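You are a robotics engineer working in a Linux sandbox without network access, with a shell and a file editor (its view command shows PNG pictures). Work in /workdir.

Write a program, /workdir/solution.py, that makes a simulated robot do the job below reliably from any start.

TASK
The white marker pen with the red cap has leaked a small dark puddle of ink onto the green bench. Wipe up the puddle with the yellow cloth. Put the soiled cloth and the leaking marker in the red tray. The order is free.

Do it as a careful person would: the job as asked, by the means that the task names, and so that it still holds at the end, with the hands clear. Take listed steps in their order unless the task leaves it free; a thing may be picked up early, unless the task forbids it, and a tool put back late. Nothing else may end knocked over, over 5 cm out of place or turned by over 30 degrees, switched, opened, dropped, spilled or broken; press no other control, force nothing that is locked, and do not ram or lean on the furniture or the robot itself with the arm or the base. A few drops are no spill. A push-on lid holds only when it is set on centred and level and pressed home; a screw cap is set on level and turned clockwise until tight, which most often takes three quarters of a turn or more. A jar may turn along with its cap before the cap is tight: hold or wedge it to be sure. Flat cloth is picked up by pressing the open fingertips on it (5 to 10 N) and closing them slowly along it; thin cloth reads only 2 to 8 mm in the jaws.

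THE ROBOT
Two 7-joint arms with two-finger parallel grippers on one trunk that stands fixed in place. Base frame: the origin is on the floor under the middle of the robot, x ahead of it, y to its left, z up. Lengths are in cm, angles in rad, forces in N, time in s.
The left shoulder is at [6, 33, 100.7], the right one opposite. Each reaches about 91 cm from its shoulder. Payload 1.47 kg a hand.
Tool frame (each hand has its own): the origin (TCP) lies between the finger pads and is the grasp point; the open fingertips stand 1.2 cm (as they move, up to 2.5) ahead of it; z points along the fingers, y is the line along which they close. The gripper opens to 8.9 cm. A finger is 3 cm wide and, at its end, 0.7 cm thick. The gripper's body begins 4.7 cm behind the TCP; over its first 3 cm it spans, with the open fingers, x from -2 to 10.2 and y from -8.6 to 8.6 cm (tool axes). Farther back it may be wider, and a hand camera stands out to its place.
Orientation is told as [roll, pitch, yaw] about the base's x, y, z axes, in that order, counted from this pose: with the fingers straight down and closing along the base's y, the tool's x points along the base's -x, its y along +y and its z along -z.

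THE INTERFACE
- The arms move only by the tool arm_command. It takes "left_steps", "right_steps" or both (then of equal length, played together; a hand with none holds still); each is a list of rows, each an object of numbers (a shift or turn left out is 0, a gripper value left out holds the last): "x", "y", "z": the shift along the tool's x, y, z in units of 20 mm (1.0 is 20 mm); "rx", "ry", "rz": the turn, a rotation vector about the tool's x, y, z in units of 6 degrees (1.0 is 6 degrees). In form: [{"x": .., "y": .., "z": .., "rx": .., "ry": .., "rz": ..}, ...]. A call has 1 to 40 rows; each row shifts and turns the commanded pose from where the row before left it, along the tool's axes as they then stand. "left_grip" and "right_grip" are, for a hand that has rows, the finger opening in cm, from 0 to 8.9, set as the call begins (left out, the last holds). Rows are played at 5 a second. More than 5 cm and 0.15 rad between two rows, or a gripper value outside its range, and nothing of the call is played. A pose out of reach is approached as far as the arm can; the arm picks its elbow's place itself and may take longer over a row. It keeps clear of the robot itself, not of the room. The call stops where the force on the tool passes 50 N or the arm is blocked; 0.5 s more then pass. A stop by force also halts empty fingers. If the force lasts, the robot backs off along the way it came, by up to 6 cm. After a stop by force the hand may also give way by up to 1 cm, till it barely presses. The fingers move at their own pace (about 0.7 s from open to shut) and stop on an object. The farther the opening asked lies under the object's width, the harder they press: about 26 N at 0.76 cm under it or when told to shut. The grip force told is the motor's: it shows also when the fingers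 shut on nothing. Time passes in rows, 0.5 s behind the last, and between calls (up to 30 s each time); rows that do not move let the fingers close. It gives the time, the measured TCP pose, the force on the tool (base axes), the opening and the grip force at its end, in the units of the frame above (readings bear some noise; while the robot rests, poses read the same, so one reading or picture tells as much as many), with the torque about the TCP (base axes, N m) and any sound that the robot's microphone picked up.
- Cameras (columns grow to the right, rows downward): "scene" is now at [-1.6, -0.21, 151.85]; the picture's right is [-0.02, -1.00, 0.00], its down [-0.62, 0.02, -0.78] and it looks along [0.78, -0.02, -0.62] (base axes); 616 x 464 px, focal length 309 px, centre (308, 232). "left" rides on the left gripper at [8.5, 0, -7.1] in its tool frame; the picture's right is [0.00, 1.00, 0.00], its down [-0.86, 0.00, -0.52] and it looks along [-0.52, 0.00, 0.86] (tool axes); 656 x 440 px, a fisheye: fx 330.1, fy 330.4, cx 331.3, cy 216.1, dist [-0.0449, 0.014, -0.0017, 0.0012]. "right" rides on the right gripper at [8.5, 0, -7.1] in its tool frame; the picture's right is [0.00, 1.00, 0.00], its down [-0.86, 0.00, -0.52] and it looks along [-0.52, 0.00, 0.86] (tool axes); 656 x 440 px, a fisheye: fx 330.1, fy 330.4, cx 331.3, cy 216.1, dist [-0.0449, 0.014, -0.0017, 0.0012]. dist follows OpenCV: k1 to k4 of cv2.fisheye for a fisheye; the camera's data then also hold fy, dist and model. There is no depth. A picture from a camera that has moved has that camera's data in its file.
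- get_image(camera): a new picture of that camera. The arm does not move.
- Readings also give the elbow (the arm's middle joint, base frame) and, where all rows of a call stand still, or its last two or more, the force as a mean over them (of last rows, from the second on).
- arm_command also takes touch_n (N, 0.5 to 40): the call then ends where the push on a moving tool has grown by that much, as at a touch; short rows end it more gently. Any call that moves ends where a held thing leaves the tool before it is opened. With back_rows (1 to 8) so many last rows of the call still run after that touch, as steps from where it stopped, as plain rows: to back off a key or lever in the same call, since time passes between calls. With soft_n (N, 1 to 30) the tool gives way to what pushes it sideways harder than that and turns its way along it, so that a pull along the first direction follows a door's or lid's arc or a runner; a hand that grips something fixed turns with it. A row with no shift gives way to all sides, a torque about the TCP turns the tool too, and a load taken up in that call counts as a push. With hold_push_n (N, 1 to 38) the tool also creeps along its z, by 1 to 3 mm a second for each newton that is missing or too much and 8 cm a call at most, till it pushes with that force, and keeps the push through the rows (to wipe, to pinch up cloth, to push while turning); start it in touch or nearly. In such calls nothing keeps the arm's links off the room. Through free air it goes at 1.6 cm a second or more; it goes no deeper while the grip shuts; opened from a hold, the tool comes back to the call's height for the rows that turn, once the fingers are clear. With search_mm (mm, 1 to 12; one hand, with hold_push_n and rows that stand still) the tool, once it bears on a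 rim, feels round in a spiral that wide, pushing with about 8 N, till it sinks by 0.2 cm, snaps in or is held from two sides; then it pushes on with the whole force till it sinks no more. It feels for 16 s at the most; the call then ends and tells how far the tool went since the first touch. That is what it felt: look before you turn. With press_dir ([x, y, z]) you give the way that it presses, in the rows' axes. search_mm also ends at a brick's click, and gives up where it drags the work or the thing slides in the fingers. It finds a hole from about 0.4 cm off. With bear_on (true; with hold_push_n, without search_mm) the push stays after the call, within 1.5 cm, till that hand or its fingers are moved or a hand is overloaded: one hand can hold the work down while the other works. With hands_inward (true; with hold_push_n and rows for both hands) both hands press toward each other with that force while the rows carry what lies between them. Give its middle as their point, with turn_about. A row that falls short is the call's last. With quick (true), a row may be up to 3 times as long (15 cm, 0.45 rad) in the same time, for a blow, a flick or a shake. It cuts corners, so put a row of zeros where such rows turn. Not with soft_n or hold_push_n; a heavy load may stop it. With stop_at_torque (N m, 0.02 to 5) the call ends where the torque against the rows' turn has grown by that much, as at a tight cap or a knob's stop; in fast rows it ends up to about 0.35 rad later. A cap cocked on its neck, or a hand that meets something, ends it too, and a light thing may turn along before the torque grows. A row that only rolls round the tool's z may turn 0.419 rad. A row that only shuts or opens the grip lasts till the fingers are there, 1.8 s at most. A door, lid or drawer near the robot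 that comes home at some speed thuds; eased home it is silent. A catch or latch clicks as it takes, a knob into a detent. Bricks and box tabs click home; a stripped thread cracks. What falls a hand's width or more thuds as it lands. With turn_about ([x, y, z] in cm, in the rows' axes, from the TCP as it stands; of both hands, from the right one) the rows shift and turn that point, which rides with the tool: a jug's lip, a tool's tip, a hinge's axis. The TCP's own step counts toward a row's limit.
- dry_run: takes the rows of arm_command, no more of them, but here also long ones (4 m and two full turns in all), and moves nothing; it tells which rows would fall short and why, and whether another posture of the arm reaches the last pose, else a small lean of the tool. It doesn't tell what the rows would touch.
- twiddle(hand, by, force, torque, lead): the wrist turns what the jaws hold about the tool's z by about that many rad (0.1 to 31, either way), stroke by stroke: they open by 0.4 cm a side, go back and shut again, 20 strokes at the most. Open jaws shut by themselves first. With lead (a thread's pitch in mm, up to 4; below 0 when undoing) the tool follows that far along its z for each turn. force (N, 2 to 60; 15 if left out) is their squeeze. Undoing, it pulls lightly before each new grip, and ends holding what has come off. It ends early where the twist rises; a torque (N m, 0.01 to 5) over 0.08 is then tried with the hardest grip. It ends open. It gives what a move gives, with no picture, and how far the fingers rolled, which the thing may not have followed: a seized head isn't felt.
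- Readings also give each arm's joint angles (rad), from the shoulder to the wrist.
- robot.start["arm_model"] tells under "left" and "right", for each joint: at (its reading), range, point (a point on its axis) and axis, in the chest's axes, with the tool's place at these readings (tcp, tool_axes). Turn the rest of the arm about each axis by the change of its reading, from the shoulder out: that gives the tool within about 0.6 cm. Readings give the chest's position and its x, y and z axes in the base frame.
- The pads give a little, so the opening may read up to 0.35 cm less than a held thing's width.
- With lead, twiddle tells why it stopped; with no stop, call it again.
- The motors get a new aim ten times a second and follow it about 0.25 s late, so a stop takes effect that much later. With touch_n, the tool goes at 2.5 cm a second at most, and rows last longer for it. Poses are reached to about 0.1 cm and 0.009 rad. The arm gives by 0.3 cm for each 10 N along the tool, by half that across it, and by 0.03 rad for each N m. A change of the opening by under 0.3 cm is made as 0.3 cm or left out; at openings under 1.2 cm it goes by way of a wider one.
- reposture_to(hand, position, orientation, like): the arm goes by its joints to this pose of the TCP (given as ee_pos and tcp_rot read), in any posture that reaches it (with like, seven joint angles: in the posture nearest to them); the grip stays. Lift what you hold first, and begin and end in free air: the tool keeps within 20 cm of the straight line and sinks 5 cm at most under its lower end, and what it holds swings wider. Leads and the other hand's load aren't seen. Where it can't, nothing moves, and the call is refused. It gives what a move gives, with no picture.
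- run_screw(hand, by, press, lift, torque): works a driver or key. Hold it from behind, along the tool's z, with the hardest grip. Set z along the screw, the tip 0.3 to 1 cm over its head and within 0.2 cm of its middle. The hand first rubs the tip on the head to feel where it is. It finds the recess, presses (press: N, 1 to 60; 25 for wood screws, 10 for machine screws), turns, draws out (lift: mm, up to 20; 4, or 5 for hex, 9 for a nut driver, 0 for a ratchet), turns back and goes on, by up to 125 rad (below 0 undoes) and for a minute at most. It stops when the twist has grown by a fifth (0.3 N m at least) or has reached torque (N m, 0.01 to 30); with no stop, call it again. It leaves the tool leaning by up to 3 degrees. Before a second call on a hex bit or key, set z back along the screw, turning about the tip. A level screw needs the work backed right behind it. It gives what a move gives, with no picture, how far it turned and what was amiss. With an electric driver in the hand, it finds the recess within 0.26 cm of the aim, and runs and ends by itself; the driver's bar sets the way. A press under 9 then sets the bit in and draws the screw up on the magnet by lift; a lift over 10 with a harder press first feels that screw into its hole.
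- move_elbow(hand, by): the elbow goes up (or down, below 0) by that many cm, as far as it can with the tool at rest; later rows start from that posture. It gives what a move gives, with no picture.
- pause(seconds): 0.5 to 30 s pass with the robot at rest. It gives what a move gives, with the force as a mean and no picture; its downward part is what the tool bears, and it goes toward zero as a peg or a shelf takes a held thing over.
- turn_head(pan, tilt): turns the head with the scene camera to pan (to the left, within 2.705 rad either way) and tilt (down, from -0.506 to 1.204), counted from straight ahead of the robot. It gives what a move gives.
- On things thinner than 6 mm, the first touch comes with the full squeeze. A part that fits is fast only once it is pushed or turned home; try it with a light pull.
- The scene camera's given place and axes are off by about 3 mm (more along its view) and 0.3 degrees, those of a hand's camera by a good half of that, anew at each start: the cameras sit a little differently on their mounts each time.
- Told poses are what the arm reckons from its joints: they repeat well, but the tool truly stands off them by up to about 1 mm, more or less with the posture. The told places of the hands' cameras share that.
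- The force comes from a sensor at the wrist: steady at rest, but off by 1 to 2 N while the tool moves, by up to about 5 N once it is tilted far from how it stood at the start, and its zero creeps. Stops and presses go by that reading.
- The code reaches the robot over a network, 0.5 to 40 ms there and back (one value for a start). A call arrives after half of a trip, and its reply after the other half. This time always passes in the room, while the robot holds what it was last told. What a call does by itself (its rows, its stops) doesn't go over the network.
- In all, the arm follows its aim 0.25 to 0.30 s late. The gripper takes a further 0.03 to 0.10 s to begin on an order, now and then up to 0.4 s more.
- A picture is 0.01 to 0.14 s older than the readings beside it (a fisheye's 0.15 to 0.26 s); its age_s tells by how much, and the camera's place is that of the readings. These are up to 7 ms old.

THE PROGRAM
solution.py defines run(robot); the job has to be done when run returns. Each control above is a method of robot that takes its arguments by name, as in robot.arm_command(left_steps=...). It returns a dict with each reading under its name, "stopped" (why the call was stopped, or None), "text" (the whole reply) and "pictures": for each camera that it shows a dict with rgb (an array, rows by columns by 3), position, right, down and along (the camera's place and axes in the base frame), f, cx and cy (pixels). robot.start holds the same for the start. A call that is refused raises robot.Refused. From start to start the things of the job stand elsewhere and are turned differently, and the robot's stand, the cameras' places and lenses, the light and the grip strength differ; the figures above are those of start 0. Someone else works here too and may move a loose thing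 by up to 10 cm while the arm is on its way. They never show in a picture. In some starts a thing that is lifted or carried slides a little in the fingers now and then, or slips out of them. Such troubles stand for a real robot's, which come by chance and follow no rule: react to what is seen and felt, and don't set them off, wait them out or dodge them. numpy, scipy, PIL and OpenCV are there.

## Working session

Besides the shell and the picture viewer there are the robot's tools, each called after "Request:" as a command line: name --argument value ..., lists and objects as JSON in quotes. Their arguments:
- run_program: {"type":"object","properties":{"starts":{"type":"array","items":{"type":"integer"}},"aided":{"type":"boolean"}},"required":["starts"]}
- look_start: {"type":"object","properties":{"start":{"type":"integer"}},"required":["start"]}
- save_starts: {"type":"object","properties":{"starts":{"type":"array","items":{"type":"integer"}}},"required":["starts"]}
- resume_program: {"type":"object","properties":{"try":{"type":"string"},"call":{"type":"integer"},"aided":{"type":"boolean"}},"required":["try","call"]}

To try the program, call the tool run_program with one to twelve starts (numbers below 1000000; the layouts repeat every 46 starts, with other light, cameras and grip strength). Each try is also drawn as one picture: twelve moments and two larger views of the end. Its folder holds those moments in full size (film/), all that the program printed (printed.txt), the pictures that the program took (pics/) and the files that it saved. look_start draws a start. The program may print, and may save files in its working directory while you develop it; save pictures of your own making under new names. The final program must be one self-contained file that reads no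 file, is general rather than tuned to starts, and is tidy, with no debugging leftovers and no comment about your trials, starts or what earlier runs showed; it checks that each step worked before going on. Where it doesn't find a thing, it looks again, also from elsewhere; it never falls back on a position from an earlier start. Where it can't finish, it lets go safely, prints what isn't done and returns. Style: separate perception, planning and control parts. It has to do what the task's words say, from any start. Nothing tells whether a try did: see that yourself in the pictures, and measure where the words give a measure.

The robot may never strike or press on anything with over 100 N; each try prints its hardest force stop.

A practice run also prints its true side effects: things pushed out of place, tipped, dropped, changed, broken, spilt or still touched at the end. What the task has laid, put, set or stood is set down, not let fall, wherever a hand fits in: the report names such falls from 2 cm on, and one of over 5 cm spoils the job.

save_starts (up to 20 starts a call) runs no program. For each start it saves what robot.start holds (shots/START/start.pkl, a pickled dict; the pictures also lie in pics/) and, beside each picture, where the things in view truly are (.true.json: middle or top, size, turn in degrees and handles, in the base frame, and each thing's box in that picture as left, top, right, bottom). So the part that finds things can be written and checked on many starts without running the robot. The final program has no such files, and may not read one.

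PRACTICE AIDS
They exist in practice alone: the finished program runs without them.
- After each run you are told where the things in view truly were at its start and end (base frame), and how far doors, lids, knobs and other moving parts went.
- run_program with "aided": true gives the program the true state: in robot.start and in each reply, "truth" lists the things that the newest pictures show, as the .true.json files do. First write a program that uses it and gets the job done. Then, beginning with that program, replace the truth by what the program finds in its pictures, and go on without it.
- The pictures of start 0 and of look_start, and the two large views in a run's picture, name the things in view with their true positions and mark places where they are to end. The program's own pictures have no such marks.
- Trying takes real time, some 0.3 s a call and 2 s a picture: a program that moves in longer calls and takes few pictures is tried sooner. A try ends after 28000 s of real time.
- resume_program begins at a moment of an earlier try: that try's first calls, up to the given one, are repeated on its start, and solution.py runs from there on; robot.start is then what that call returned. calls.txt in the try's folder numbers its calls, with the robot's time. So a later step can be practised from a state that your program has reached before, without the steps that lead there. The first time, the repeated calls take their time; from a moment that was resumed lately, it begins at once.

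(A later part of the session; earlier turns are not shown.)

```bash
cd /workdir; cat src/e_job.py; cp -r src keep/src_v4d
```

```text
# ----------------------------------------------------------------------- job

class Job:
    """The order of the steps, what is known of the bench, and the checks."""

    CRUISE = 21.0
    TRIES = 8
    WIPES = 4
    PUSHES = 6
    ROLLS = 6
    WIPING_ROOM = 4.0
    INK_LEFT = 0.03

    def __init__(self, robot):
        self.rig = Rig(robot)
        self.arms = [Arm(self.rig, side) for side in ('right', 'left')]
        self.worker, self.helper = self.arms
        self.bench = self.tray = self.puddle = self.ink = None
        self.marker_place = self.cloth_place = self.tray_home = None
        self.bins = np.zeros(WORK_AREA.shape, bool)
        self.views = []
        self.blocked = []
        self.cloth_hang = 0.0
        self.cloth_aim, self.tray_pushed = np.zeros(2), np.zeros(2)
        self.wipes = self.pushes = 0
        self.to_do = {'wiping up the puddle', 'putting the marker in the tray', 'putting the cloth in the tray'}

    @property
    def room(self):
        return Room(self.bench, self.tray, self.bins)

    # Getting about and looking

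    def travel(self, arm, target, opening=None):
        """Out to cruising height, across, and in to the target."""
        if not target:
            raise Setback(f'a place is out of the {arm.side} arm\'s reach')
        leaving, arriving = (arm.reach.drawn_in(pose.backed_to(self.bench + self.CRUISE))
                             for pose in (arm.pose, target))
        arm.move(leaving, slack=1.5)
        arm.move(arriving, opening=opening, slack=1.5)
        arm.move(target)

    def park(self, arm):
        parking = arm.reach.parking()
        if distance(arm.pose.position, parking.position) > 3:
            self.travel(arm, parking)
            arm.unwound = False

    def look_at(self, spot, arm=None):
        """A hand camera's view from above a spot on the bench."""
        arm = arm or self.worker
        if not arm.unwound:
            arm.unwind()
        self.travel(arm, plan_look(arm.reach, self.room, at_height(spot, self.bench), arm.yaw), opening=FULL_OPENING)
        return self.remember(arm.view())

    def remember(self, view):
        """Keeps the first and the newest few views of the bench."""
        self.views.append(view)
        del self.views[4:-4]
        return view

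    def looks_around(self, first):
        """Views of one place after another: the given one, then all along the bench."""
        if first is not None:
            yield self.look_at(first)
        for aside in (-8, 14, 34):
            yield self.look_at(self.tray.centre + (-16, aside))
        yield self.look_at(self.tray.centre)
        self.park(self.worker)
        yield self.remember(self.rig.head_view(at_height(self.tray.centre, self.bench)))
        yield self.look_at(self.tray.centre + (-14, 42), self.helper)
        self.park(self.helper)

    def search(self, name, finder, last_place):
        """A thing and the view that shows it."""
        for view in self.looks_around(last_place):
            thing = finder(view)
            if thing:
                self.park(self.helper)
                return thing, view
        raise Setback(f'the {name} is nowhere to be seen')

    def see_tray(self, *views):
        """Takes the tray's place from these views if they show it; tells how far it was off."""
        tray = find_tray(views, self.bench, self.tray)
        if not tray:
            return None
        shift = distance(tray.centre, self.tray.centre)
        self.tray = tray
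        return shift

    def see_bins(self, view):
        """Takes the bins' outline from this view as far as it shows them."""
        seen = find_bins(view, self.bench, self.tray.centre)
        self.bins = convex_fill(seen | self.bins & ~WORK_AREA.grown(seen, 1.0))

    def look_into_tray(self):
        for _ in range(3):
            view = self.look_at(self.tray.centre)
            shift = self.see_tray(view)
            if shift is None:
                self.see_tray(self.rig.head_view(at_height(self.tray.centre, self.bench)))
            elif shift < 4:
                return view
        raise Setback('the tray is not to be seen')

    def see_marker(self, view):
        return find_marker(view, self.bench + MARKER_RADIUS, self.tray)

    def see_cloth(self, view):
        return find_cloth(view, self.bench + 0.3)

    def bench_maps(self, with_puddle=True):
        """Distances on WORK_AREA to anything but bare bench, and to small loose things."""
        loose = find_loose_things(self.views, self.bench)
        taken = ~find_bare_bench(self.views, self.bench) | loose
        if not with_puddle:
            dry = ~WORK_AREA.grown(self.puddle.mask(WORK_AREA), 2.0)
            loose, taken = loose & dry, taken & dry
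        taken |= self.tray.signed_distance(WORK_AREA.xy) < 0
        return WORK_AREA.signed_distance(taken), WORK_AREA.signed_distance(loose)

    def free_spot(self, arms, near, room_needed):
        return plan_free_spot([arm.reach for arm in arms], self.room, self.bench_maps()[0], near, room_needed)

    # Survey

    def first_views(self):
        """The start's pictures, then those from other directions of head and hands."""
        yield [View(picture) for picture in self.rig.robot.start['pictures'].values()]
        for ahead, aside in product((62.0, 40.0), (0.0, 20.0, -20.0)):
            for arm in self.arms:
                place = at_height((ahead - 16, aside + 24 * arm.reach.outward), arm.reach.shoulder[2] + 12)
                arm.move(arm.reach.aim(place, 0.0, arm.reach.easy_yaw(place)))
            scene = self.rig.head_view(np.array([ahead, aside, self.worker.reach.shoulder[2] - 25]))
            yield [scene] + [arm.view() for arm in self.arms]

    def survey(self):
        for views in self.first_views():
            bench = find_bench_height(views)
            tray = bench and find_tray(views, bench)
            if tray:
                break
        else:
            raise Setback('the bench with the tray and the cloth is not to be seen')
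        self.bench, self.tray, self.views = bench, tray, views
        self.worker, self.helper = sorted(self.arms, key=lambda arm: distance(arm.reach.shoulder[:2], tray.centre))
        self.park(self.helper)
        self.feel_bench()
        views = sorted(self.views, key=lambda view: view.position[2])
        marker = next(filter(None, map(self.see_marker, views)), None)
        cloth = max(filter(None, map(self.see_cloth, views)), key=lambda patch: patch.area, default=None)
        self.marker_place = marker and marker.centre
        self.cloth_place = cloth and cloth.centre
        self.tray = find_tray(views, self.bench) or tray
        self.tray_home = self.tray.centre

    def feel_bench(self):
        """Sharpens the bench's height with a light touch on a bare spot before the tray."""
        arm = self.worker
        place = self.tray.centre - 16 * heading(arm.reach.bearing_of(self.tray.centre))
        view = self.look_at(place)
        self.see_bins(view)
        bare_distance = WORK_AREA.signed_distance(~find_bare_bench([view], self.bench))
        spot = plan_free_spot([arm.reach], self.room, bare_distance, place, 5.5)
        if spot is None:
            return
        pose = arm.reach.aim(at_height(spot, self.bench), FINGERTIP, arm.reach.easy_yaw(spot))
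        self.travel(arm, pose.shifted(4 * UP), opening=MARKER_OPENING)
        arm.feel(pose.shifted(-3 * UP), speed=0.3)
        felt = arm.pose.carry(hand_outline(MARKER_OPENING))[:, 2].min()
        if -2.6 < felt - self.bench < 1.5:
            self.bench = felt

    def locate_puddle(self):
        """Finds the puddle in two views, and takes its outline from above."""
        rough = find_puddle(self.views, self.bench)
        for view in self.looks_around(rough and rough.centre):
            rough = find_puddle(self.views, self.bench)
            if rough:
                self.park(self.helper)
                if distance(self.worker.pose.tip[:2], rough.centre) > 8:
                    view = self.look_at(rough.centre)
                blots = [Patch(WORK_AREA.xy[blob], WORK_AREA.cell) for blob in find_blots(view, self.bench)]
                self.puddle = next((blot for blot in blots if distance(blot.centre, rough.centre) < 2), rough)
                self.ink = self.puddle
                return
        raise Setback('the puddle is nowhere to be seen')

    # The tray

    def push_tray_from(self, points, gap):
        """Pushes the tray by a wall until it stands so far from the points; tells whether there was a way to."""
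        arm, before = self.worker, self.tray.centre
        homes = (self.tray_home, before - self.tray_pushed)
        push = plan_tray_push(arm.reach, self.room, points, gap, homes, self.bench_maps()[1], arm.yaw)
        self.pushes += 1
        if not push or self.pushes > self.PUSHES:
            return False
        first, last = push
        self.travel(arm, first.backed(5), opening=FULL_OPENING)
        if arm.feel(first) > 0.5:
            raise Setback('the hand met something beside the tray')
        arm.feel(last, force=12)
        arm.move(arm.pose.towards(first, 0.4), speed=1.0)
        self.look_into_tray()
        self.tray_pushed += self.tray.centre - before
        return True

    # The marker

    def stow_marker(self):
        marker, view = self.search('marker', self.see_marker, self.marker_place)
        self.marker_place = marker.centre
        self.see_tray(view)
        if not self.marker_is_in_tray(marker):
            self.lay_marker_in_tray(self.pick_up_marker(view))
        marker = self.see_marker(self.look_into_tray())
        if not marker or not self.marker_is_in_tray(marker):
            raise Setback('the marker is not seen in the tray')
        self.marker_place = marker.centre
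        self.to_do.discard('putting the marker in the tray')

    def marker_is_in_tray(self, marker):
        barrel_ends = marker.along(np.array([-0.5, 0.5]) * BARREL_LENGTH)
        return self.tray.signed_distance(barrel_ends).max() < -1

    def approach_to(self, marker):
        """A grasp if there is room for one; else the tray has to give way, or the marker be rolled off the wall."""
        arm = self.worker
        grasp = plan_marker_grasp(arm.reach, self.room, marker, arm.yaw, self.blocked)
        if grasp:
            return grasp
        rolling = plan_rolling(arm.reach, self.room, marker, arm.yaw)
        points = marker.axis(self.bench)[:, :2]
        gap = self.tray.signed_distance(points).min()
        if -TRAY_WALL < gap < (5.0 if rolling else 16.0) and self.push_tray_from(points, gap + 1.9):
            raise Setback('the tray stood too near the marker')
        if not rolling:
            raise Setback('no clear way to the marker')
        return rolling

    def line_up_on_marker(self, view):
        """Plans the approach anew from nearer by until the marker is seen to lie as planned."""
        arm = self.worker
        approach = marker = None
        if distance(arm.pose.tip[:2], self.marker_place) > 8:
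            view = self.look_at(self.marker_place)
        self.see_bins(view)
        for _ in range(6):
            planned_for, marker = marker, self.see_marker(view)
            if not marker:
                raise Setback('the marker is no longer where it was')
            self.marker_place = marker.centre
            tray_shift = self.see_tray(view) or 0.0
            if approach and np.abs(marker.axis(0) - planned_for.axis(0)).max() < 0.9 and tray_shift < 1:
                sideways = heading(marker.angle + np.pi / 2)
                offset = (approach.pose.tip[:2] - marker.centre) @ heading(marker.angle)
                error = (marker.along(offset) - planned_for.along(offset)) @ sideways
                return replace(approach, pose=approach.pose.shifted(at_height(error * sideways, 0.0))), marker
            approach = self.approach_to(marker)
            standoff = approach.pose.backed(STANDOFF)
            self.travel(arm, standoff, opening=approach.opening)
            view = arm.view()
            if not self.see_marker(view):
                view = self.look_at(self.marker_place)
                self.travel(arm, standoff, opening=approach.opening)
        raise Setback('the marker does not lie still')

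    def come_down(self, pose):
        """Lowers the fingertips until they touch what the pose has them on."""
        arm = self.worker
        arm.move(pose.backed(8))
        if arm.feel(pose.backed(1.0)) > 0.5 or arm.feel(pose.backed(-1.0), speed=0.2) > 1.5:
            self.blocked.append(pose)
            raise Setback('the hand met something on its way to the marker')

    def pick_up_marker(self, view):
        """Lifts the marker, after rolling it off a wall if need be; gives its axis in the tool frame."""
        arm = self.worker
        for _ in range(self.ROLLS):
            approach, marker = self.line_up_on_marker(view)
            self.come_down(approach.pose)
            if approach.stroke is None:
                break
            arm.slide([arm.pose.tip[:2] + approach.stroke], push=4, speed=0.3)
            view = self.look_at(self.marker_place)
        else:
            raise Setback('the marker does not come away from the wall')
        held = (marker.axis(self.room.floor_under(marker.centre) + MARKER_RADIUS) - arm.pose.position) @ arm.pose.axes
        arm.set_opening(0.0)
        arm.grasp('marker', 1.2)
        held = self.measure_hold(held * (1, 0, 1), arm.view())
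        if abs(held.mean(0)[0]) > 5.5:
            arm.release(MARKER_OPENING)
            raise Setback('the fingers have only the tip of the marker')
        out = plan_drawing_out(arm.reach, self.room, arm.pose, held)
        arm.feel(out)
        if arm.feel(out.backed(7.5)) > 1.5:
            raise Setback('the marker catches on something')
        return held

    def measure_hold(self, held, view):
        shift = find_marker_shift(view, self.worker.pose.carry(held[[0, -1]]))
        return held + shift * (held[-1] - held[0]) / MARKER_LENGTH

    def lay_marker_in_tray(self, held):
        arm = self.worker
        for _ in range(5):
            placing = plan_marker_placing(arm.reach, self.room, held, arm.yaw)
            if not placing:
                raise Setback('no clear way to lay the marker in the tray')
            for pose in plan_low_route(arm.reach, self.room, arm.pose, placing, held):
                arm.move(pose, speed=2.0, slack=0.8)
            self.marker_place = placing.carry(held).mean(0)[:2]
            view = arm.view()
            planned_for, held = held, self.measure_hold(held, view)
            tray_shift = self.see_tray(view, self.rig.view('scene')) or 0.0
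            if tray_shift + distance(held[0], planned_for[0]) < 1.1 and arm.feel(placing) < 2.0:
                break
        else:
            raise Setback('the marker does not get down to the floor of the tray')
        arm.release(MARKER_OPENING)
        arm.move(arm.pose.backed(10), speed=2.0, slack=1.5)

    # The cloth

    @property
    def must_wipe(self):
        return bool(self.ink) and self.wipes < self.WIPES

    @property
    def tray_is_in_the_way(self):
        return (self.must_wipe and self.pushes < self.PUSHES
                and self.tray.signed_distance(self.puddle.centre) < self.WIPING_ROOM)

    def use_and_stow_cloth(self):
        while self.tray_is_in_the_way:
            self.push_tray_from(self.puddle.centre, self.WIPING_ROOM + 0.6)
        cloth, view = self.search('cloth', self.see_cloth, self.cloth_place)
        self.cloth_place = cloth.centre
        if self.must_wipe or not self.cloth_is_in_tray(view):
            self.fetch_cloth(cloth)
            if self.must_wipe:
                self.wipe()
            self.lay_cloth_in_tray()
        view = self.look_into_tray()
        cloth = self.see_cloth(view)
        if not cloth:
            raise Setback('the cloth is not seen in the tray')
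        self.cloth_place = cloth.centre
        if not self.cloth_is_in_tray(view):
            self.cloth_aim = np.clip(self.tray.centre - cloth.centre, -2.5, 2.5)
            raise Setback('the cloth hangs out of the tray')
        self.to_do.discard('putting the cloth in the tray')

    def cloth_is_in_tray(self, view):
        cloth = find_cloth(view, self.bench + TRAY_HEIGHT)
        return bool(cloth) and np.mean(self.tray.signed_distance(cloth.points) < 0.0) > 0.98

    def fetch_cloth(self, cloth):
        """Leaves the cloth hanging from the worker's hand; the helper brings it nearer if need be."""
        if plan_pinch(self.worker.reach, self.room, cloth, self.bench_maps()[1], self.worker.yaw):
            self.pick_up_cloth(self.worker, cloth)
            return
        arm = self.helper
        spot = self.free_spot(self.arms, cloth.centre, 9.0)
        if spot is None:
            raise Setback('no place to pass the cloth from hand to hand')
        self.park(self.worker)
        arm.unwind()
        self.pick_up_cloth(arm, cloth)
        self.land_cloth(arm, arm.reach.aim(at_height(spot, self.bench), FINGERTIP, arm.yaw))
        arm.release(CLOTH_OPENING)
        self.park(arm)
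        self.pick_up_cloth(self.worker, self.search('cloth', self.see_cloth, spot)[0])

    def pick_up_cloth(self, arm, cloth):
        loose_distance = self.bench_maps()[1]
        for _ in range(5):
            pinch = plan_pinch(arm.reach, self.room, cloth, loose_distance, arm.yaw)
            if not pinch:
                raise Setback('no clear pinch on the cloth')
            self.travel(arm, pinch.backed(17), opening=CLOTH_OPENING)
            planned_for, cloth = cloth, self.see_cloth(arm.view())
            if not cloth:
                raise Setback('the cloth is no longer where it was')
            self.cloth_place = cloth.centre
            if distance(cloth.centre, planned_for.centre) < 1.5:
                break
        arm.move(pinch.backed(4.5))
        if arm.feel(pinch.shifted(-1.2 * UP)) > 4.5:
            raise Setback('the hand met something on its way to the cloth')
        arm.play([{}] * 4, push=7)
        for opening in np.arange(CLOTH_OPENING - 1, -0.5, -1.0):
            arm.set_opening(opening, push=7)
        arm.grasp('cloth', 0.08)
        lay_flat = cloth.area > 280
        self.cloth_hang = np.linalg.norm(cloth.points - pinch.tip[:2], axis=1).max() if lay_flat else 17.0
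        self.dangle(arm, arm.pose)

    def dangle(self, arm, pose):
        """Takes the cloth to above the pose, where it hangs clear of the tray's rim."""
        tip = at_height(pose.tip, self.bench + TRAY_HEIGHT + self.cloth_hang + 1.0)
        arm.move(arm.reach.aim(tip, FINGERTIP, pose.yaw, np.linalg.norm(pose.lean)), speed=2.5, slack=1.5)

    def land_cloth(self, arm, pose):
        """Carries the hanging cloth over the pose and lowers it until the fingers bear on it."""
        if not pose:
            raise Setback('no clear place to set the cloth down')
        self.dangle(arm, pose)
        self.cloth_place = pose.tip[:2]
        arm.move(pose.shifted((TRAY_HEIGHT + 2) * UP), speed=2.0, slack=1.0)
        if arm.feel(pose.shifted(-0.5 * UP)) > 3.5:
            raise Setback('the cloth met something above the bench')

    def line_up_on_puddle(self):
        """Takes the hanging cloth to above the run-up, and gives that pose."""
        arm = self.worker
        for _ in range(3):
            maps = self.bench_maps(with_puddle=False)
            run_up = plan_run_up(arm.reach, self.room, self.puddle.centre, *maps, arm.yaw)
            if not run_up:
                break
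            self.dangle(arm, run_up)
            tray_shift = self.see_tray(arm.view(), self.rig.view('scene')) or 0.0
            if self.tray_is_in_the_way:
                raise Setback('the tray has come to stand too near the puddle')
            if tray_shift < 1.5:
                return run_up
        raise Setback('no clear way to slide the cloth over the puddle')

    def wipe(self):
        """Slides the cloth over the ink from beside it, and looks, until none is left."""
        arm = self.worker
        run_up = self.line_up_on_puddle()
        while self.must_wipe:
            self.land_cloth(arm, run_up)
            arm.slide(plan_strokes(run_up.tip[:2], self.ink.centre, self.tray), push=6)
            self.wipes += 1
            self.dangle(arm, arm.pose)
            self.dangle(arm, run_up)
            self.check_ink(arm.view())

    def check_ink(self, view):
        ink = find_ink(view, self.bench, self.puddle)
        if ink is not None:
            self.ink = ink if ink.area > self.INK_LEFT else None
        if not self.ink:
            self.to_do.discard('wiping up the puddle')

    def lay_cloth_in_tray(self):
        arm = self.worker
        for _ in range(4):
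            aside = np.zeros(2)
            if self.marker_place is not None and self.tray.signed_distance(self.marker_place) < 0:
                aside = 0.25 * (self.tray.centre - self.marker_place)
            placing = plan_cloth_placing(arm.reach, self.room, self.tray.centre + aside + self.cloth_aim, arm.yaw)
            if not placing:
                raise Setback('no clear way to lay the cloth in the tray')
            self.dangle(arm, placing)
            self.cloth_place = self.tray.centre
            if (self.see_tray(arm.view(), self.rig.view('scene')) or 0.0) < 1.2:
                break
        arm.move(placing.shifted(5 * UP), speed=1.5, slack=1.0)
        arm.feel(placing)
        arm.release(5.0)
        arm.move(arm.pose.backed(12), speed=1.5, slack=1.5)

    # Recovery and the whole

    def free_hands(self):
        """Sets down whatever a hand still holds, and draws the hands up clear of the bench."""
        for arm in self.arms:
            if arm.load:
                self.set_down(arm)
            pose = arm.pose
            if self.bench and pose.position[2] < self.bench + self.CRUISE - 3:
                clear = arm.reach.drawn_in(pose.backed_to(self.bench + self.CRUISE))
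                arm.play(*arm.rows_through([clear], 1.5), opening=max(arm.gap, MARKER_OPENING))
        if self.bench:
            self.park(self.helper)

    def set_down(self, arm):
        name, pose = arm.load, arm.pose
        spot = self.free_spot([arm], pose.tip[:2], 8.0)
        try:
            if spot is not None:
                over = arm.reach.drawn_in(pose.backed_to(self.bench + self.CRUISE))
                arm.move(over, speed=2.0, slack=1.5)
                arm.move(arm.reach.aim(at_height(spot, over.tip[2]), FINGERTIP, arm.reach.easy_yaw(spot)), speed=2.0)
        except Setback as setback:
            print(f'while setting the {name} down: {setback}')
        arm.load = None
        pose = arm.pose
        arm.feel(pose.shifted(UP * (self.bench - pose.tip[2])))
        arm.release(MARKER_OPENING + 1)
        setattr(self, f'{name}_place', arm.pose.tip[:2])

    def persist(self, step):
        """Tries a step until it works; tells whether it did."""
        for _ in range(self.TRIES):
            try:
                step()
                return True
            except Setback as setback:
                print(f'{step.__name__}: {setback}')
                self.free_hands()
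        return False

    def check_the_end(self):
        """Looks again at what may have changed, or stayed hidden, while the cloth was handled."""
        marker = self.see_marker(self.views[-1])
        if marker and not self.marker_is_in_tray(marker):
            self.marker_place = marker.centre
            self.to_do.add('putting the marker in the tray')
            self.persist(self.stow_marker)
        if self.ink:
            self.check_ink(self.look_at(self.puddle.centre))

    def run(self):
        try:
            if self.persist(self.survey):
                for step in (self.stow_marker, self.locate_puddle, self.use_and_stow_cloth, self.check_the_end):
                    self.persist(step)
        except Setback as setback:
            print(f'stopped: {setback}')
        print('not done: ' + ', '.join(sorted(self.to_do)) if self.to_do else 'done')


def run(robot):
    Job(robot).run()
```

```bash
cd /workdir; ls runs | tail -30; cat dev/both.sh; cat dev/hook_marker.py; cat dev/which.py; cat dev/short.py; bash dev/both.sh 032
```

```text
018_start15
018_start22
018_start3
019_start23
019_start32
019_start33
019_start5
020_start15
021_start47
021_start48
021_start60
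021_start78
022_start1
022_start47
022_start93
032_start150
032_start151
032_start153
032_start187
032_start230
032_start242
032_start298
032_start299
032_start338
032_start460014
032_start46014
032_start93
033_start153
033_start460014
033_start47
cd /workdir; python3 dev/inks.py $1; cp v/m.png v/i.png; python3 dev/ends.py $1; python3 -c "
import cv2,numpy as np
a,b=cv2.imread('v/m.png'),cv2.imread('v/i.png'); b=cv2.resize(b,None,fx=.6,fy=.6,interpolation=cv2.INTER_AREA); a=cv2.resize(a,None,fx=.75,fy=.75,interpolation=cv2.INTER_AREA); w=max(a.shape[1],b.shape[1])
cv2.imwrite('v/m.png',np.vstack([np.pad(x,((0,0),(0,w-x.shape[1]),(0,0))) for x in (a,b)]))"


# ---- dev hook: first put the marker hard by a wall
_stow=Job.stow_marker
CASES=[('front',0.6,90),('tray',0.6,0),('alley',2.4,0),('bin',2.2,0),('bin',1.3,0),('tray',1.5,0)]
def _truth(self):
    l=self.rig.robot.get_image(camera='right')
    _p('TRUTH',[(t['name'],t.get('centre'),t.get('yaw')) for t in l.get('truth',[]) if 'marker' in t['name'] or 'tray' in t['name']])
def _hooked(self):
    if not getattr(self,'_did',False):
        self._did=True
        arm=self.worker
        wall,gap,deg=CASES[START_OF(self)%6]
        _p('HOOK',wall,gap)
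        for _ in range(3):
            try:
                marker,view=self.search('marker',self.see_marker,self.marker_place); self.marker_place=marker.centre
                held=self.pick_up_marker(view); break
            except Setback: self.free_hands()
        room=self.room
        def place(g):
            if wall=='bin': c=self.tray.centre+(-14,-10); d=np.array([0,-1.]); f=lambda p:WORK_AREA.sample(room.bin_distance,p)
            elif wall=='tray': c=self.tray.centre+(-5,-17); d=np.array([0,1.]); f=self.tray.signed_distance
            elif wall=='alley': c=self.tray.centre+(-1,-17); d=np.array([0,1.]); f=self.tray.signed_distance
            else: c=self.tray.centre+(-20,-1); d=np.array([1.,0]); f=self.tray.signed_distance
            m=Marker(c,np.radians(deg))
            while f(m.along(np.linspace(-6.7,6.7,5))).min()>g: m=Marker(m.centre+0.05*d,m.angle)
            return m,d
        g0=6.8 if wall=='bin' else 5.8
        m,d=place(g0)
        pose=min(filter(None,(arm.reach.aim(at_height(m.centre,self.bench+.15),FINGERTIP,m.angle+f) for f in (0,np.pi))),key=lambda p:abs(p.yaw-arm.yaw))
        mid=pose.carry(held).mean(0)[:2]
        pose=pose.shifted(at_height(((m.centre-mid)@heading(m.angle))*heading(m.angle),0.0))
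        self.travel(arm,pose.backed(5)); arm.feel(pose); arm.release(3.0); arm.move(arm.pose.backed(18),slack=1)
        # push it with the fingers' narrow edges, the camera away from the bin
        yaw=bearing(d) if wall!='alley' and wall!='tray' else bearing(-d)
        if wall=='bin': yaw=bearing(d)
        if wall=='front': yaw=0.0
        first=arm.reach.aim(at_height(m.centre-3.3*d,self.bench+0.35),FINGERTIP,yaw)
        self.travel(arm,first.backed(12),opening=5.0); arm.feel(first)
        arm.feel(first.shifted(at_height((3.3-2.2+g0-gap)*d,0)),speed=0.06,force=3)
        arm.move(arm.pose.shifted(at_height(-0.6*d,0)),speed=0.2,slack=0.2)
        arm.move(arm.pose.backed(5),slack=1)
        m,_=place(gap)
        self.marker_place=m.centre
        self.look_at(m.centre); _truth(self)
        _p('HOOK END')
    return _stow(self)
_hooked.__name__='stow_marker'
Job.stow_marker=_hooked
def _run(self):
    if self.persist(self.survey): self.persist(self.stow_marker)
Job.run=_run


_POS={0: [35.32, -16.91, 112.35], 1: [39.68, -23.85, 106.0], 2: [36.44, -14.32, 109.31], 3: [39.41, -24.2, 110.39], 4: [42.04, -26.57, 112.23], 5: [37.45, -27.2, 110.2], 6: [37.82, -26.67, 111.61], 7: [38.27, -25.92, 112.15], 8: [39.15, -24.68, 105.05], 9: [37.1, -27.68, 113.22], 10: [39.43, -24.25, 106.59], 11: [40.81, -21.72, 104.16], 12: [36.06, -28.96, 108.92], 13: [35.11, -17.4, 113.18], 14: [39.93, -23.34, 103.77], 15: [37.88, -26.6, 109.83], 16: [43.99, -21.92, 110.19], 17: [40.36, -22.66, 105.15], 18: [41.4, -20.68, 106.67], 19: [39.37, -24.3, 106.89], 20: [33.99, -19.39, 112.02], 21: [42.33, -26.05, 112.73], 22: [37.22, -27.5, 112.26], 23: [34.35, -18.81, 113.51], 24: [46.9, -31.25, 103.46], 25: [41.04, -21.41, 108.22], 26: [42.53, -27.43, 106.12], 27: [42.61, -18.03, 103.25], 28: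 [37.72, -26.76, 107.41], 29: [38.81, -25.18, 105.05], 30: [33.43, -20.39, 112.47], 31: [44.59, -29.2, 104.39], 32: [42.82, -17.53, 103.37], 33: [40.36, -22.66, 108.65]}
def START_OF(self):
    p=self.rig.robot.start['right_ee_pos']
    return min(_POS,key=lambda s:distance(_POS[s],p))
import sys,re,glob
d=glob.glob('runs/'+sys.argv[1]+'*')[0]
t0=float(sys.argv[2]) if len(sys.argv)>2 else 0; t1=float(sys.argv[3]) if len(sys.argv)>3 else 1e9
t=0; last=''
for l in open(d+'/trace.txt'):
    m=re.match(r'([\d.]+) [lr] (\S+) \d* ?(\[.*?\]) (\[.*?\]) F (\[.*?\]) gap (\S+) j \[.*?\](.*)',l)
    if m: t=float(m.group(1))
    if not t0<=t<=t1: continue
    if m:
        rest=m.group(7).strip(); rest='TOUCH' if 'force on the tool' in rest else rest[:60]
        f=lambda s,n:','.join('%.*f'%(n,x) for x in eval(s))
        print(t,'/'.join(m.group(2).split('/')[-2:]),f(m.group(3),1),'|',f(m.group(4),2),'|F',f(m.group(5),0),'g',m.group(6),rest)
    elif l!=last and 'find_tray None' not in l: print(re.sub(r' +',' ',l.rstrip())[:150])
    last=l
```

View /workdir/v/m.png

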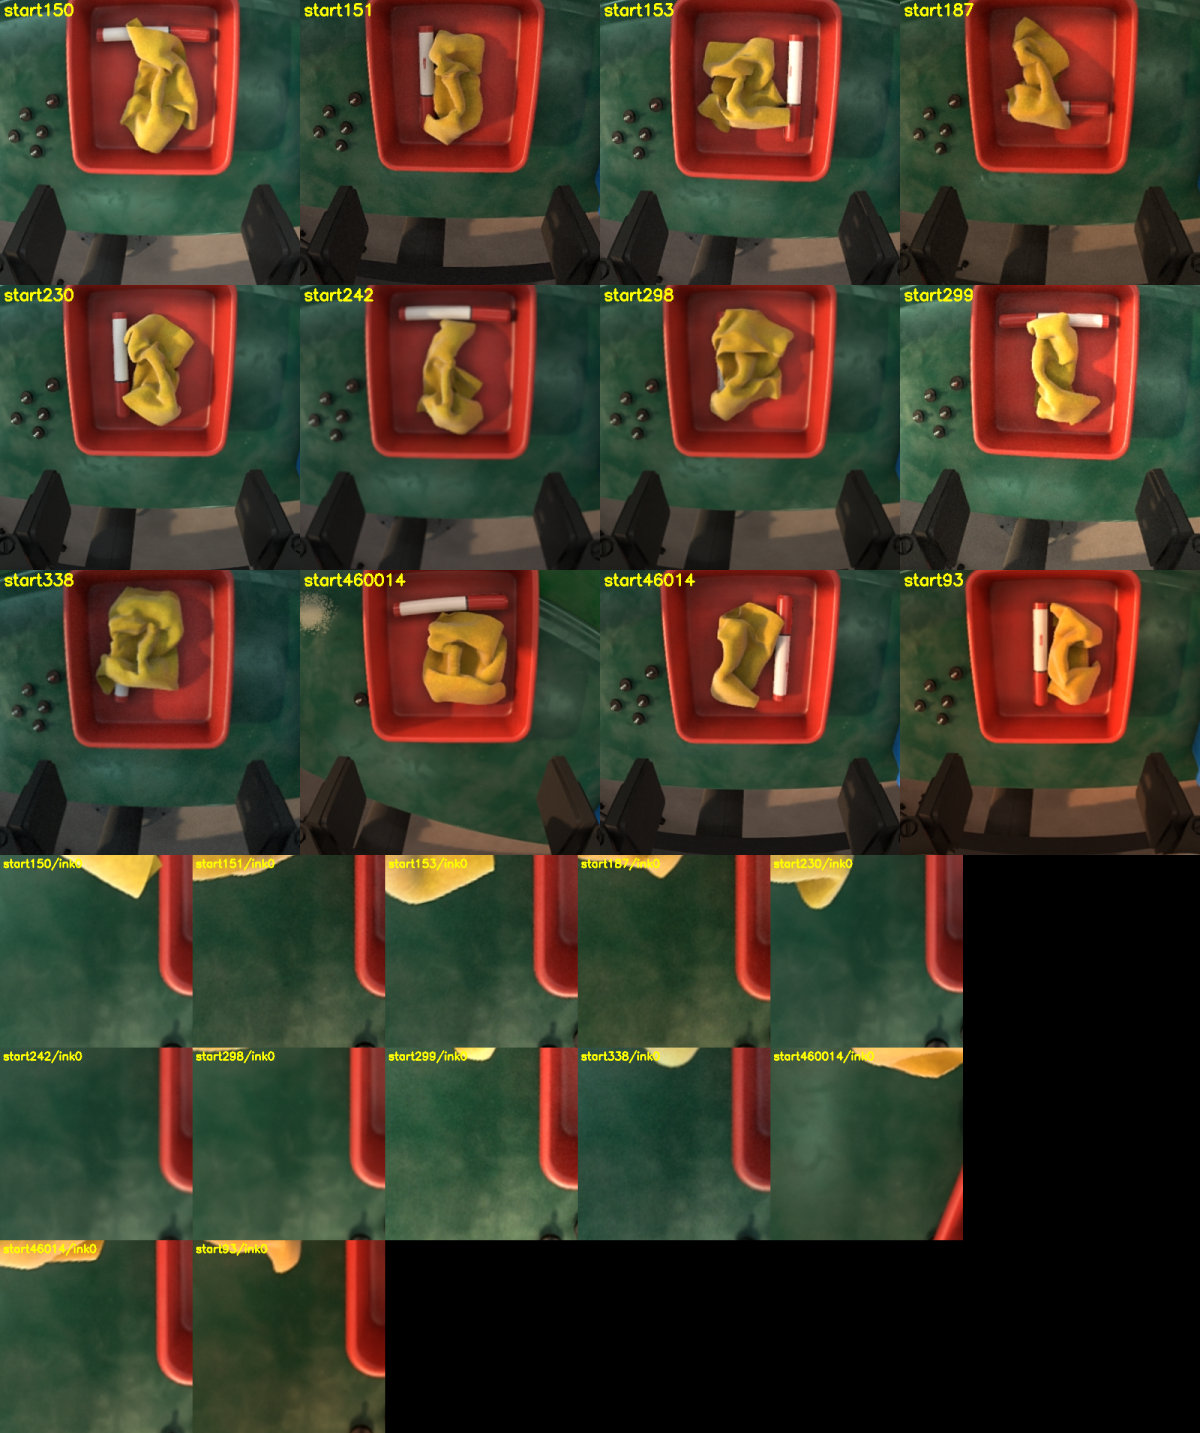

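```bash
cd /workdir; python3 dev/short.py 033_start47 20 260 | cut -c1-170 | head -220
```

```text
21.7 travel/move 64.9,-34.1,100.0 | 0.00,0.01,-0.52 |F -0,0,-0 g 8.9 
 > find_marker [ 64.57 -33.87] -173.4
 > find_tray [ 70.22 -16.62] 0.0
 > find_marker [ 64.57 -33.87] -173.4
 > find_tray [ 70.22 -16.62] 0.0
 > plan_marker_grasp [ 64.53 -33.58 78.82] yaw -173 lean [ 1. -9.] stroke None
28.8 travel/move 64.2,-30.8,97.1 | 0.16,0.00,-3.02 |F -1,-0,-0 g 2.94 
29.8 travel/move 64.3,-31.4,91.6 | 0.15,0.00,-3.02 |F -0,0,0 g 2.94 
 > find_marker [ 65.02 -34.29] -172.8
 > find_tray [ 70.22 -16.62] 0.0
31.6 come_down/move 64.5,-32.9,86.8 | 0.16,0.00,-3.03 |F -0,-0,0 g 2.94 
35.2 come_down/feel 64.5,-33.8,79.8 | 0.15,0.00,-3.02 |F 0,0,0 g 2.94 
36.5 come_down/feel 64.6,-33.9,79.6 | 0.15,0.00,-3.02 |F -0,0,0 g 2.94 TOUCH
37.7 come_down/feel 64.6,-33.8,79.6 | 0.15,0.00,-3.02 |F -0,0,0 g 2.94 TOUCH
!! stow_marker: the hand met something on its way to the marker
40.7 free_hands 64.3,-31.2,97.0 | 0.15,0.00,-3.02 |F 0,-0,-0 g 2.94 
41.8 travel/move 65.0,-34.2,100.1 | 0.00,0.00,-3.02 |F -0,-0,-0 g 8.83 
 > find_marker [ 59.29 -37.61] -171.4
 > find_tray [ 70.22 -16.62] 0.0
 > find_marker [ 59.29 -37.61] -171.4
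 > find_tray [ 70.22 -16.62] 0.0
 > plan_marker_grasp None
 > plan_rolling [ 59.16 -36.69 80.17] yaw -81 lean [ 2. -16.] stroke [-0.29256686 1.93931742]
48.0 travel/move 58.4,-31.8,97.0 | -0.01,-0.28,-1.43 |F 0,0,0 g 1.54 
49.0 travel/move 58.7,-33.2,92.8 | 0.00,-0.28,-1.42 |F -0,0,0 g 1.54 
 > find_marker [ 59.43 -37.1 ] -171.0
50.8 come_down/move 58.8,-34.1,87.8 | 0.00,-0.28,-1.42 |F 0,0,0 g 1.54 
54.2 come_down/feel 59.0,-35.9,81.0 | 0.00,-0.27,-1.42 |F -0,0,0 g 1.54 
56.2 come_down/feel 59.1,-36.3,80.0 | 0.00,-0.27,-1.42 |F -0,0,0 g 1.54 TOUCH
57.4 come_down/feel 59.2,-36.2,80.0 | -0.00,-0.28,-1.42 |F 0,0,0 g 1.54 TOUCH
58.7 pick_up_marker/slide 59.2,-36.3,80.0 | -0.00,-0.28,-1.42 |F -2,0,4 g 1.57 
60.7 pick_up_marker/slide 58.9,-34.3,79.8 | -0.00,-0.28,-1.42 |F -0,-0,3 g 1.57 
62.5 travel/move 58.1,-29.3,96.9 | -0.00,-0.28,-1.42 |F 0,0,-0 g 1.54 
63.7 travel/move 59.5,-37.1,100.1 | 0.00,0.00,-1.42 |F 0,0,-0 g 8.9 
 > find_marker [ 59.3 -37.6] -170.7
 > plan_marker_grasp None
 > plan_rolling [ 58.64 -36.34 79.98] yaw -81 lean [ 12. -22.] stroke [-0.30845622 1.88852084]
66.3 travel/move 54.8,-29.4,97.0 | 0.15,-0.42,-1.44 |F -0,-0,-0 g 1.47 
67.2 travel/move 56.1,-31.4,91.8 | 0.15,-0.42,-1.44 |F -0,0,0 g 1.47 
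 > find_marker [ 59.62 -37.87] -172.1
69.0 come_down/move 57.0,-33.6,87.1 | 0.14,-0.42,-1.44 |F 0,0,0 g 1.47 
72.4 come_down/feel 58.6,-36.2,80.9 | 0.14,-0.42,-1.44 |F 0,-0,0 g 1.47 
74.5 come_down/feel 58.7,-36.7,79.9 | 0.15,-0.41,-1.44 |F -0,0,0 g 1.47 TOUCH
75.7 come_down/feel 58.7,-36.6,79.9 | 0.15,-0.41,-1.44 |F -0,1,-0 g 1.47 TOUCH
77.0 pick_up_marker/slide 58.7,-36.6,79.8 | 0.15,-0.41,-1.44 |F -3,1,5 g 1.47 
79.0 pick_up_marker/slide 58.4,-34.8,79.5 | 0.15,-0.41,-1.44 |F 0,0,1 g 1.47 
80.8 travel/move 54.5,-27.5,96.9 | 0.15,-0.42,-1.44 |F -0,0,0 g 1.47 
82.3 travel/move 59.7,-38.0,100.1 | 0.00,0.01,-1.41 |F 0,-0,-0 g 8.9 
 > find_marker [ 59.25 -36.8 ] -171.0
 > plan_marker_grasp None
 > plan_rolling [ 59.1 -35.89 80.17] yaw -81 lean [ 3. -16.] stroke [-0.30701546 1.93708259]
84.7 travel/move 58.3,-31.2,97.0 | -0.01,-0.28,-1.41 |F -0,-0,-0 g 1.47 
85.6 travel/move 58.6,-32.3,92.7 | -0.00,-0.28,-1.41 |F 0,0,0 g 1.47 
 > find_marker [ 59.35 -36.86] -171.8
87.5 come_down/move 58.8,-33.7,87.8 | 0.00,-0.28,-1.42 |F -1,-0,0 g 1.47 
90.8 come_down/feel 59.0,-35.7,81.1 | 0.00,-0.28,-1.42 |F -0,0,0 g 1.47 
93.1 come_down/feel 59.1,-36.0,80.0 | -0.00,-0.28,-1.41 |F -0,0,0 g 1.47 TOUCH
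94.2 come_down/feel 59.1,-36.0,80.0 | 0.00,-0.28,-1.41 |F -0,0,0 g 1.47 TOUCH
95.6 pick_up_marker/slide 59.1,-36.0,80.0 | 0.00,-0.28,-1.42 |F -2,0,4 g 1.54 
97.6 pick_up_marker/slide 58.8,-34.1,79.5 | -0.01,-0.29,-1.40 |F -0,0,-0 g 1.47 
99.4 travel/move 58.0,-29.1,97.0 | -0.01,-0.29,-1.40 |F 0,0,-0 g 1.47 
100.8 travel/move 59.3,-36.9,100.1 | 0.01,-0.00,-1.40 |F 0,0,-0 g 8.9 
 > find_marker [ 59.5 -39.12] -170.2
 > plan_marker_grasp None
 > plan_rolling [ 59.13 -36.94 79.49] yaw -80 lean [ 6. -35.] stroke [-0.21528222 1.24787795]
104.0 travel/move 57.1,-24.3,97.2 | 0.00,-0.63,-1.41 |F -0,0,-1 g 1.54 
105.2 travel/move 57.8,-29.4,89.9 | -0.01,-0.63,-1.39 |F 0,0,0 g 1.54 
 > find_marker [ 59.55 -38.74] -172.2
107.2 come_down/move 58.2,-32.0,85.8 | 0.00,-0.63,-1.40 |F 0,0,0 g 1.54 
110.5 come_down/feel 59.1,-35.9,80.3 | 0.00,-0.62,-1.40 |F 0,0,0 g 1.54 
113.5 come_down/feel 59.1,-37.0,79.0 | -0.00,-0.64,-1.39 |F -0,0,1 g 1.54 TOUCH
114.6 come_down/feel 59.2,-37.0,79.0 | 0.00,-0.63,-1.40 |F 0,0,0 g 1.54 TOUCH
115.9 pick_up_marker/slide 59.2,-36.9,79.0 | 0.00,-0.63,-1.40 |F -2,2,4 g 1.57 
117.3 pick_up_marker/slide 59.0,-36.1,78.9 | 0.00,-0.63,-1.40 |F -0,-3,4 g 1.54 
119.3 travel/move 56.7,-22.8,96.9 | -0.01,-0.63,-1.40 |F 0,-0,-1 g 1.54 
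121.1 travel/move 59.6,-38.7,100.1 | 0.01,0.00,-1.40 |F 0,0,-0 g 8.9 
 > find_marker [ 59.47 -38.55] -170.1
 > plan_marker_grasp None
 > plan_rolling [ 59.11 -36.48 79.63] yaw -80 lean [ 5. -28.] stroke [-0.12942398 0.7419758 ]
124.0 travel/move 57.6,-27.6,97.2 | 0.00,-0.49,-1.40 |F -0,-0,0 g 1.47 
125.0 travel/move 58.0,-30.3,91.0 | -0.01,-0.49,-1.40 |F -0,0,0 g 1.47 
 > find_marker [ 59.59 -38.95] -171.4
126.9 come_down/move 58.5,-33.2,86.7 | -0.00,-0.49,-1.39 |F -0,0,0 g 1.47 
130.3 come_down/feel 59.1,-36.5,80.5 | 0.01,-0.49,-1.40 |F -0,0,0 g 1.47 
132.8 come_down/feel 59.2,-37.1,79.3 | 0.00,-0.49,-1.40 |F -0,0,1 g 1.47 TOUCH
133.9 come_down/feel 59.2,-37.1,79.3 | 0.00,-0.49,-1.40 |F -0,0,0 g 1.47 TOUCH
135.3 pick_up_marker/slide 59.2,-37.0,79.3 | 0.00,-0.49,-1.40 |F -1,0,4 g 1.47 
136.5 pick_up_marker/slide 59.0,-36.4,79.2 | 0.00,-0.49,-1.40 |F -0,1,1 g 1.47 
138.3 travel/move 57.5,-27.0,96.9 | -0.00,-0.49,-1.40 |F 0,-0,-1 g 1.47 
140.0 travel/move 59.7,-39.0,100.1 | 0.00,0.00,-1.40 |F -1,-0,-0 g 8.9 
 > find_marker [ 59.32 -38.7 ] -170.5
 > plan_marker_grasp None
 > plan_rolling [ 59. -36.76 79.66] yaw -80 lean [ 6. -36.] stroke [-0.29942342 1.78406505]
143.2 travel/move 56.9,-24.2,97.1 | -0.00,-0.63,-1.41 |F 0,0,-0 g 1.57 
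144.6 travel/move 57.7,-29.4,90.1 | -0.00,-0.63,-1.41 |F 0,-0,-0 g 1.57 
 > find_marker [ 59.34 -38.77] -171.8
146.3 come_down/move 58.2,-32.0,86.1 | 0.00,-0.63,-1.41 |F 0,-0,0 g 1.57 
149.9 come_down/feel 59.0,-36.3,80.5 | 0.00,-0.62,-1.41 |F 0,0,0 g 1.57 
152.5 come_down/feel 59.2,-37.0,79.4 | 0.00,-0.63,-1.40 |F -0,0,1 g 1.57 TOUCH
153.7 come_down/feel 59.2,-37.1,79.4 | -0.00,-0.63,-1.40 |F 0,0,0 g 1.57 TOUCH
155.1 pick_up_marker/slide 59.2,-37.0,79.3 | 0.00,-0.63,-1.41 |F -1,0,4 g 1.57 
156.9 pick_up_marker/slide 58.9,-35.5,78.9 | 0.00,-0.64,-1.41 |F 0,-4,4 g 1.57 
158.9 travel/move 56.6,-22.2,97.0 | -0.00,-0.62,-1.40 |F -0,-0,-0 g 1.57 
161.4 travel/move 59.4,-38.7,100.1 | 0.01,-0.00,-1.41 |F 0,-0,-0 g 8.9 
!! stow_marker: the marker does not come away from the wall
 > find_marker [ 59.41 -38.28] -170.5
 > find_marker [ 59.41 -38.28] -170.5
 > plan_marker_grasp None
 > plan_rolling [ 58.68 -36.61 79.76] yaw -80 lean [ 13. -30.] stroke [-0.30653468 1.82244842]
165.5 travel/move 54.2,-26.5,97.1 | 0.15,-0.56,-1.45 |F 0,-1,0 g 1.54 
166.7 travel/move 55.8,-30.0,90.6 | 0.15,-0.56,-1.45 |F 0,0,0 g 1.54 
 > find_marker [ 59.57 -38.3 ] -172.4
169.4 come_down/move 56.9,-32.8,86.4 | 0.15,-0.56,-1.45 |F -0,-0,0 g 1.54 
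172.8 come_down/feel 58.4,-36.1,80.7 | 0.16,-0.56,-1.45 |F -0,0,-0 g 1.54 
175.3 come_down/feel 58.8,-36.8,79.5 | 0.15,-0.56,-1.45 |F 0,1,1 g 1.54 TOUCH
176.4 come_down/feel 58.8,-36.7,79.5 | 0.15,-0.56,-1.45 |F -0,0,1 g 1.57 TOUCH
177.8 pick_up_marker/slide 58.8,-36.7,79.5 | 0.15,-0.56,-1.45 |F -1,0,4 g 1.57 
179.8 pick_up_marker/slide 58.5,-35.3,79.1 | 0.16,-0.56,-1.45 |F -0,-5,6 g 1.54 
181.8 travel/move 53.7,-24.2,96.9 | 0.15,-0.56,-1.45 |F 0,0,-0 g 1.54 
183.5 travel/move 59.6,-38.3,100.0 | 0.00,0.01,-1.40 |F -0,0,0 g 8.83 
 > find_marker [ 59.22 -38.24] -170.7
 > plan_marker_grasp None
 > plan_rolling [ 59.03 -37.11 80.1 ] yaw -81 lean [ 3. -20.] stroke [-0.31197247 1.91444003]
187.1 travel/move 58.1,-31.1,97.0 | 0.00,-0.35,-1.42 |F -0,-0,0 g 1.54 
188.9 travel/move 58.3,-32.6,92.3 | 0.00,-0.35,-1.41 |F -0,0,-0 g 1.54 
 > find_marker [ 59.37 -38.04] -171.0
191.0 come_down/move 58.6,-34.2,87.6 | -0.01,-0.34,-1.41 |F -0,-0,0 g 1.54 
194.4 come_down/feel 59.0,-36.5,81.0 | 0.00,-0.35,-1.40 |F -0,0,-0 g 1.54 
196.8 come_down/feel 59.1,-37.0,79.8 | -0.00,-0.35,-1.41 |F -0,0,0 g 1.54 TOUCH
197.9 come_down/feel 59.1,-37.0,79.8 | -0.00,-0.35,-1.41 |F -0,0,1 g 1.54 TOUCH
199.3 pick_up_marker/slide 59.1,-37.0,79.8 | -0.00,-0.36,-1.41 |F -1,0,4 g 1.54 
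201.3 pick_up_marker/slide 58.7,-35.0,79.4 | 0.00,-0.35,-1.41 |F -0,0,1 g 1.54 
203.1 travel/move 57.6,-28.7,97.0 | 0.01,-0.35,-1.41 |F 0,0,-0 g 1.54 
205.1 travel/move 59.5,-38.0,100.0 | -0.00,-0.00,-1.41 |F -0,-0,0 g 8.9 
 > find_marker [ 59.13 -36.95] -171.8
 > plan_marker_grasp None
 > plan_rolling [ 59. -36.03 80.17] yaw -82 lean [ 2. -16.] stroke [-0.28025119 1.94113542]
207.6 travel/move 58.3,-31.3,97.1 | 0.00,-0.28,-1.43 |F 0,-0,-0 g 1.44 
208.6 travel/move 58.5,-32.5,92.6 | -0.00,-0.28,-1.43 |F 0,-0,0 g 1.44 
 > find_marker [ 59.28 -37.06] -171.3
211.2 come_down/move 58.7,-33.9,87.9 | 0.00,-0.28,-1.43 |F -0,0,0 g 1.44 
214.8 come_down/feel 59.0,-35.9,81.1 | -0.00,-0.28,-1.43 |F 0,0,0 g 1.44 
216.9 come_down/feel 59.0,-36.3,80.0 | 0.00,-0.28,-1.44 |F -0,0,0 g 1.44 TOUCH
217.8 come_down/feel 59.0,-36.3,80.0 | 0.00,-0.28,-1.43 |F -0,0,0 g 1.44 TOUCH
219.2 pick_up_marker/slide 59.1,-36.3,80.0 | 0.00,-0.28,-1.44 |F -3,0,5 g 1.47 
221.2 pick_up_marker/slide 58.6,-34.4,79.7 | 0.00,-0.28,-1.43 |F -1,-0,3 g 1.47 
223.0 travel/move 57.9,-29.3,97.0 | 0.00,-0.28,-1.43 |F -0,-0,-0 g 1.44 
224.3 travel/move 59.3,-37.1,100.1 | 0.00,0.00,-1.43 |F -0,0,0 g 8.9 
 > find_marker [ 59.05 -36.43] -171.3
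 > plan_marker_grasp [ 61.89 -35.15 79.13] yaw -171 lean [ 3. -21.] stroke None
229.4 travel/move 60.9,-28.4,97.0 | 0.37,0.00,-3.00 |F 0,-0,0 g 2.94 
230.4 travel/move 61.2,-30.6,91.2 | 0.37,0.00,-2.98 |F -0,0,0 g 2.94 
 > find_marker [ 59.29 -37. ] -171.1
232.2 come_down/move 61.5,-32.8,86.6 | 0.37,-0.00,-2.99 |F -0,0,-0 g 2.94 
235.7 come_down/feel 61.9,-35.4,80.1 | 0.37,0.00,-2.99 |F 0,0,-0 g 2.94 
237.8 come_down/feel 62.0,-35.8,79.1 | 0.36,0.00,-2.98 |F -0,0,0 g 2.94 TOUCH
238.9 come_down/feel 62.0,-35.8,79.1 | 0.36,0.00,-2.98 |F -0,-0,0 g 2.94 TOUCH
240.1 pick_up_marker/set_opening 62.0,-35.8,79.1 | 0.37,0.00,-2.99 |F -0,0,0 g 1.66 
 > find_marker_shift 0.0
 > plan_drawing_out [ 61.98 -35.81 79.36] yaw -171 lean [ 3. -21.]
241.0 pick_up_marker/feel 62.0,-35.8,79.3 | 0.37,0.00,-2.99 |F 0,0,-0 g 1.66 
244.1 pick_up_marker/feel 61.7,-33.6,85.2 | 0.36,0.00,-2.99 |F -0,0,0 g 0.0 stopped in row 14 (right hand): the held thing left the tool
245.2 pick_up_marker/feel 61.7,-33.6,85.2 | 0.37,0.00,-2.99 |F -0,0,0 g 0.0 
!! stow_marker: the marker slipped out of the right hand
247.6 free_hands 61.0,-29.1,97.1 | 0.37,0.00,-2.99 |F -0,-0,-0 g 3.01 
249.2 travel/move 59.3,-37.1,100.0 | 0.00,0.01,-2.99 |F -0,0,0 g 8.9 
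 > find_marker [ 60.05 -35.74] -170.0
 > find_tray [ 70.22 -16.62] 0.0
 > find_marker [ 60.05 -35.74] -170.0
 > find_tray [ 70.22 -16.62] 0.0
 > plan_marker_grasp [ 59.93 -35.06 79.06] yaw -170 lean [ 3. -18.] stroke None
253.0 travel/move 59.0,-29.2,97.0 | 0.31,-0.01,-2.97 |F -0,0,0 g 2.94 
254.0 travel/move 59.2,-31.2,91.4 | 0.31,-0.00,-2.97 |F -0,-0,0 g 2.94 
 > find_marker [ 60.06 -35.61] -169.6
255.9 come_down/move 59.5,-32.5,86.7 | 0.31,0.00,-2.97 |F -0,0,1 g 2.94 
259.5 come_down/feel 59.9,-34.6,80.0 | 0.31,0.00,-2.97 |F 0,-0,0 g 2.94 
```

```bash
cd /workdir; ls runs/033_start47 runs/033_start47/pics | head -90; cat dev/m.py; grep -n -i "marker" runs/033_start47/printed.txt | head
```

```text
runs/033_start47:
calls.txt
film
film.png
ink0.png
pics
printed.txt
solution.py
trace.txt

runs/033_start47/pics:
000_left.json
000_left.png
000_right.json
000_right.png
000_scene.json
000_scene.png
005_right.json
005_right.png
014_right.json
014_right.png
018_right.json
018_right.png
027_right.json
027_right.png
031_right.json
031_right.png
042_right.json
042_right.png
046_right.json
046_right.png
057_right.json
057_right.png
061_right.json
061_right.png
072_right.json
072_right.png
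076_right.json
076_right.png
087_right.json
087_right.png
091_right.json
091_right.png
102_right.json
102_right.png
105_right.json
105_right.png
116_right.json
116_right.png
117_right.json
117_right.png
120_right.json
120_right.png
131_right.json
131_right.png
134_right.json
134_right.png
145_right.json
145_right.png
148_right.json
148_right.png
158_right.json
158_right.png
162_right.json
162_right.png
168_right.json
168_right.png
175_right.json
175_right.png
178_right.json
178_right.png
185_right.json
185_right.png
189_right.json
189_right.png
190_scene.json
190_scene.png
197_right.json
197_right.png
200_right.json
200_right.png
202_right.json
202_right.png
205_right.json
205_right.png
219_right.json
219_right.png
220_scene.json
220_scene.png
235_right.json
import sys,cv2,numpy as np,glob,os
def mont(files,out='/workdir/v/m.png',cols=3,sc=1.0):
    ims=[]
    for f in files:
        im=cv2.imread(f); c=np.zeros((464,656,3),np.uint8); im=im[:464,:656]; c[:im.shape[0],:im.shape[1]]=im
        cv2.putText(c,'/'.join(f.split('/')[-3::2]),(10,25),0,.7,(0,255,255),2); ims.append(cv2.resize(c,None,fx=sc,fy=sc,interpolation=cv2.INTER_AREA))
    while len(ims)%cols: ims.append(ims[0]*0)
    cv2.imwrite(out,np.vstack([np.hstack(ims[i:i+cols]) for i in range(0,len(ims),cols)]))
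if __name__=='__main__':
    run=glob.glob(f'/workdir/runs/{sys.argv[1]}*')[0]
    sc=float(os.environ.get('SC',0.75)); cols=int(os.environ.get('COLS',3))
    fs=sorted(glob.glob(run+'/pics/*.png'))[3:]
    if len(sys.argv)>2: fs=[f for f in fs if os.path.basename(f)[:3] in ['%03d'%int(a) for a in sys.argv[2:]]]
    mont(fs,sc=sc,cols=cols)
1:stow_marker: the hand met something on its way to the marker
2:stow_marker: the marker does not come away from the wall
3:stow_marker: the marker slipped out of the right hand
```

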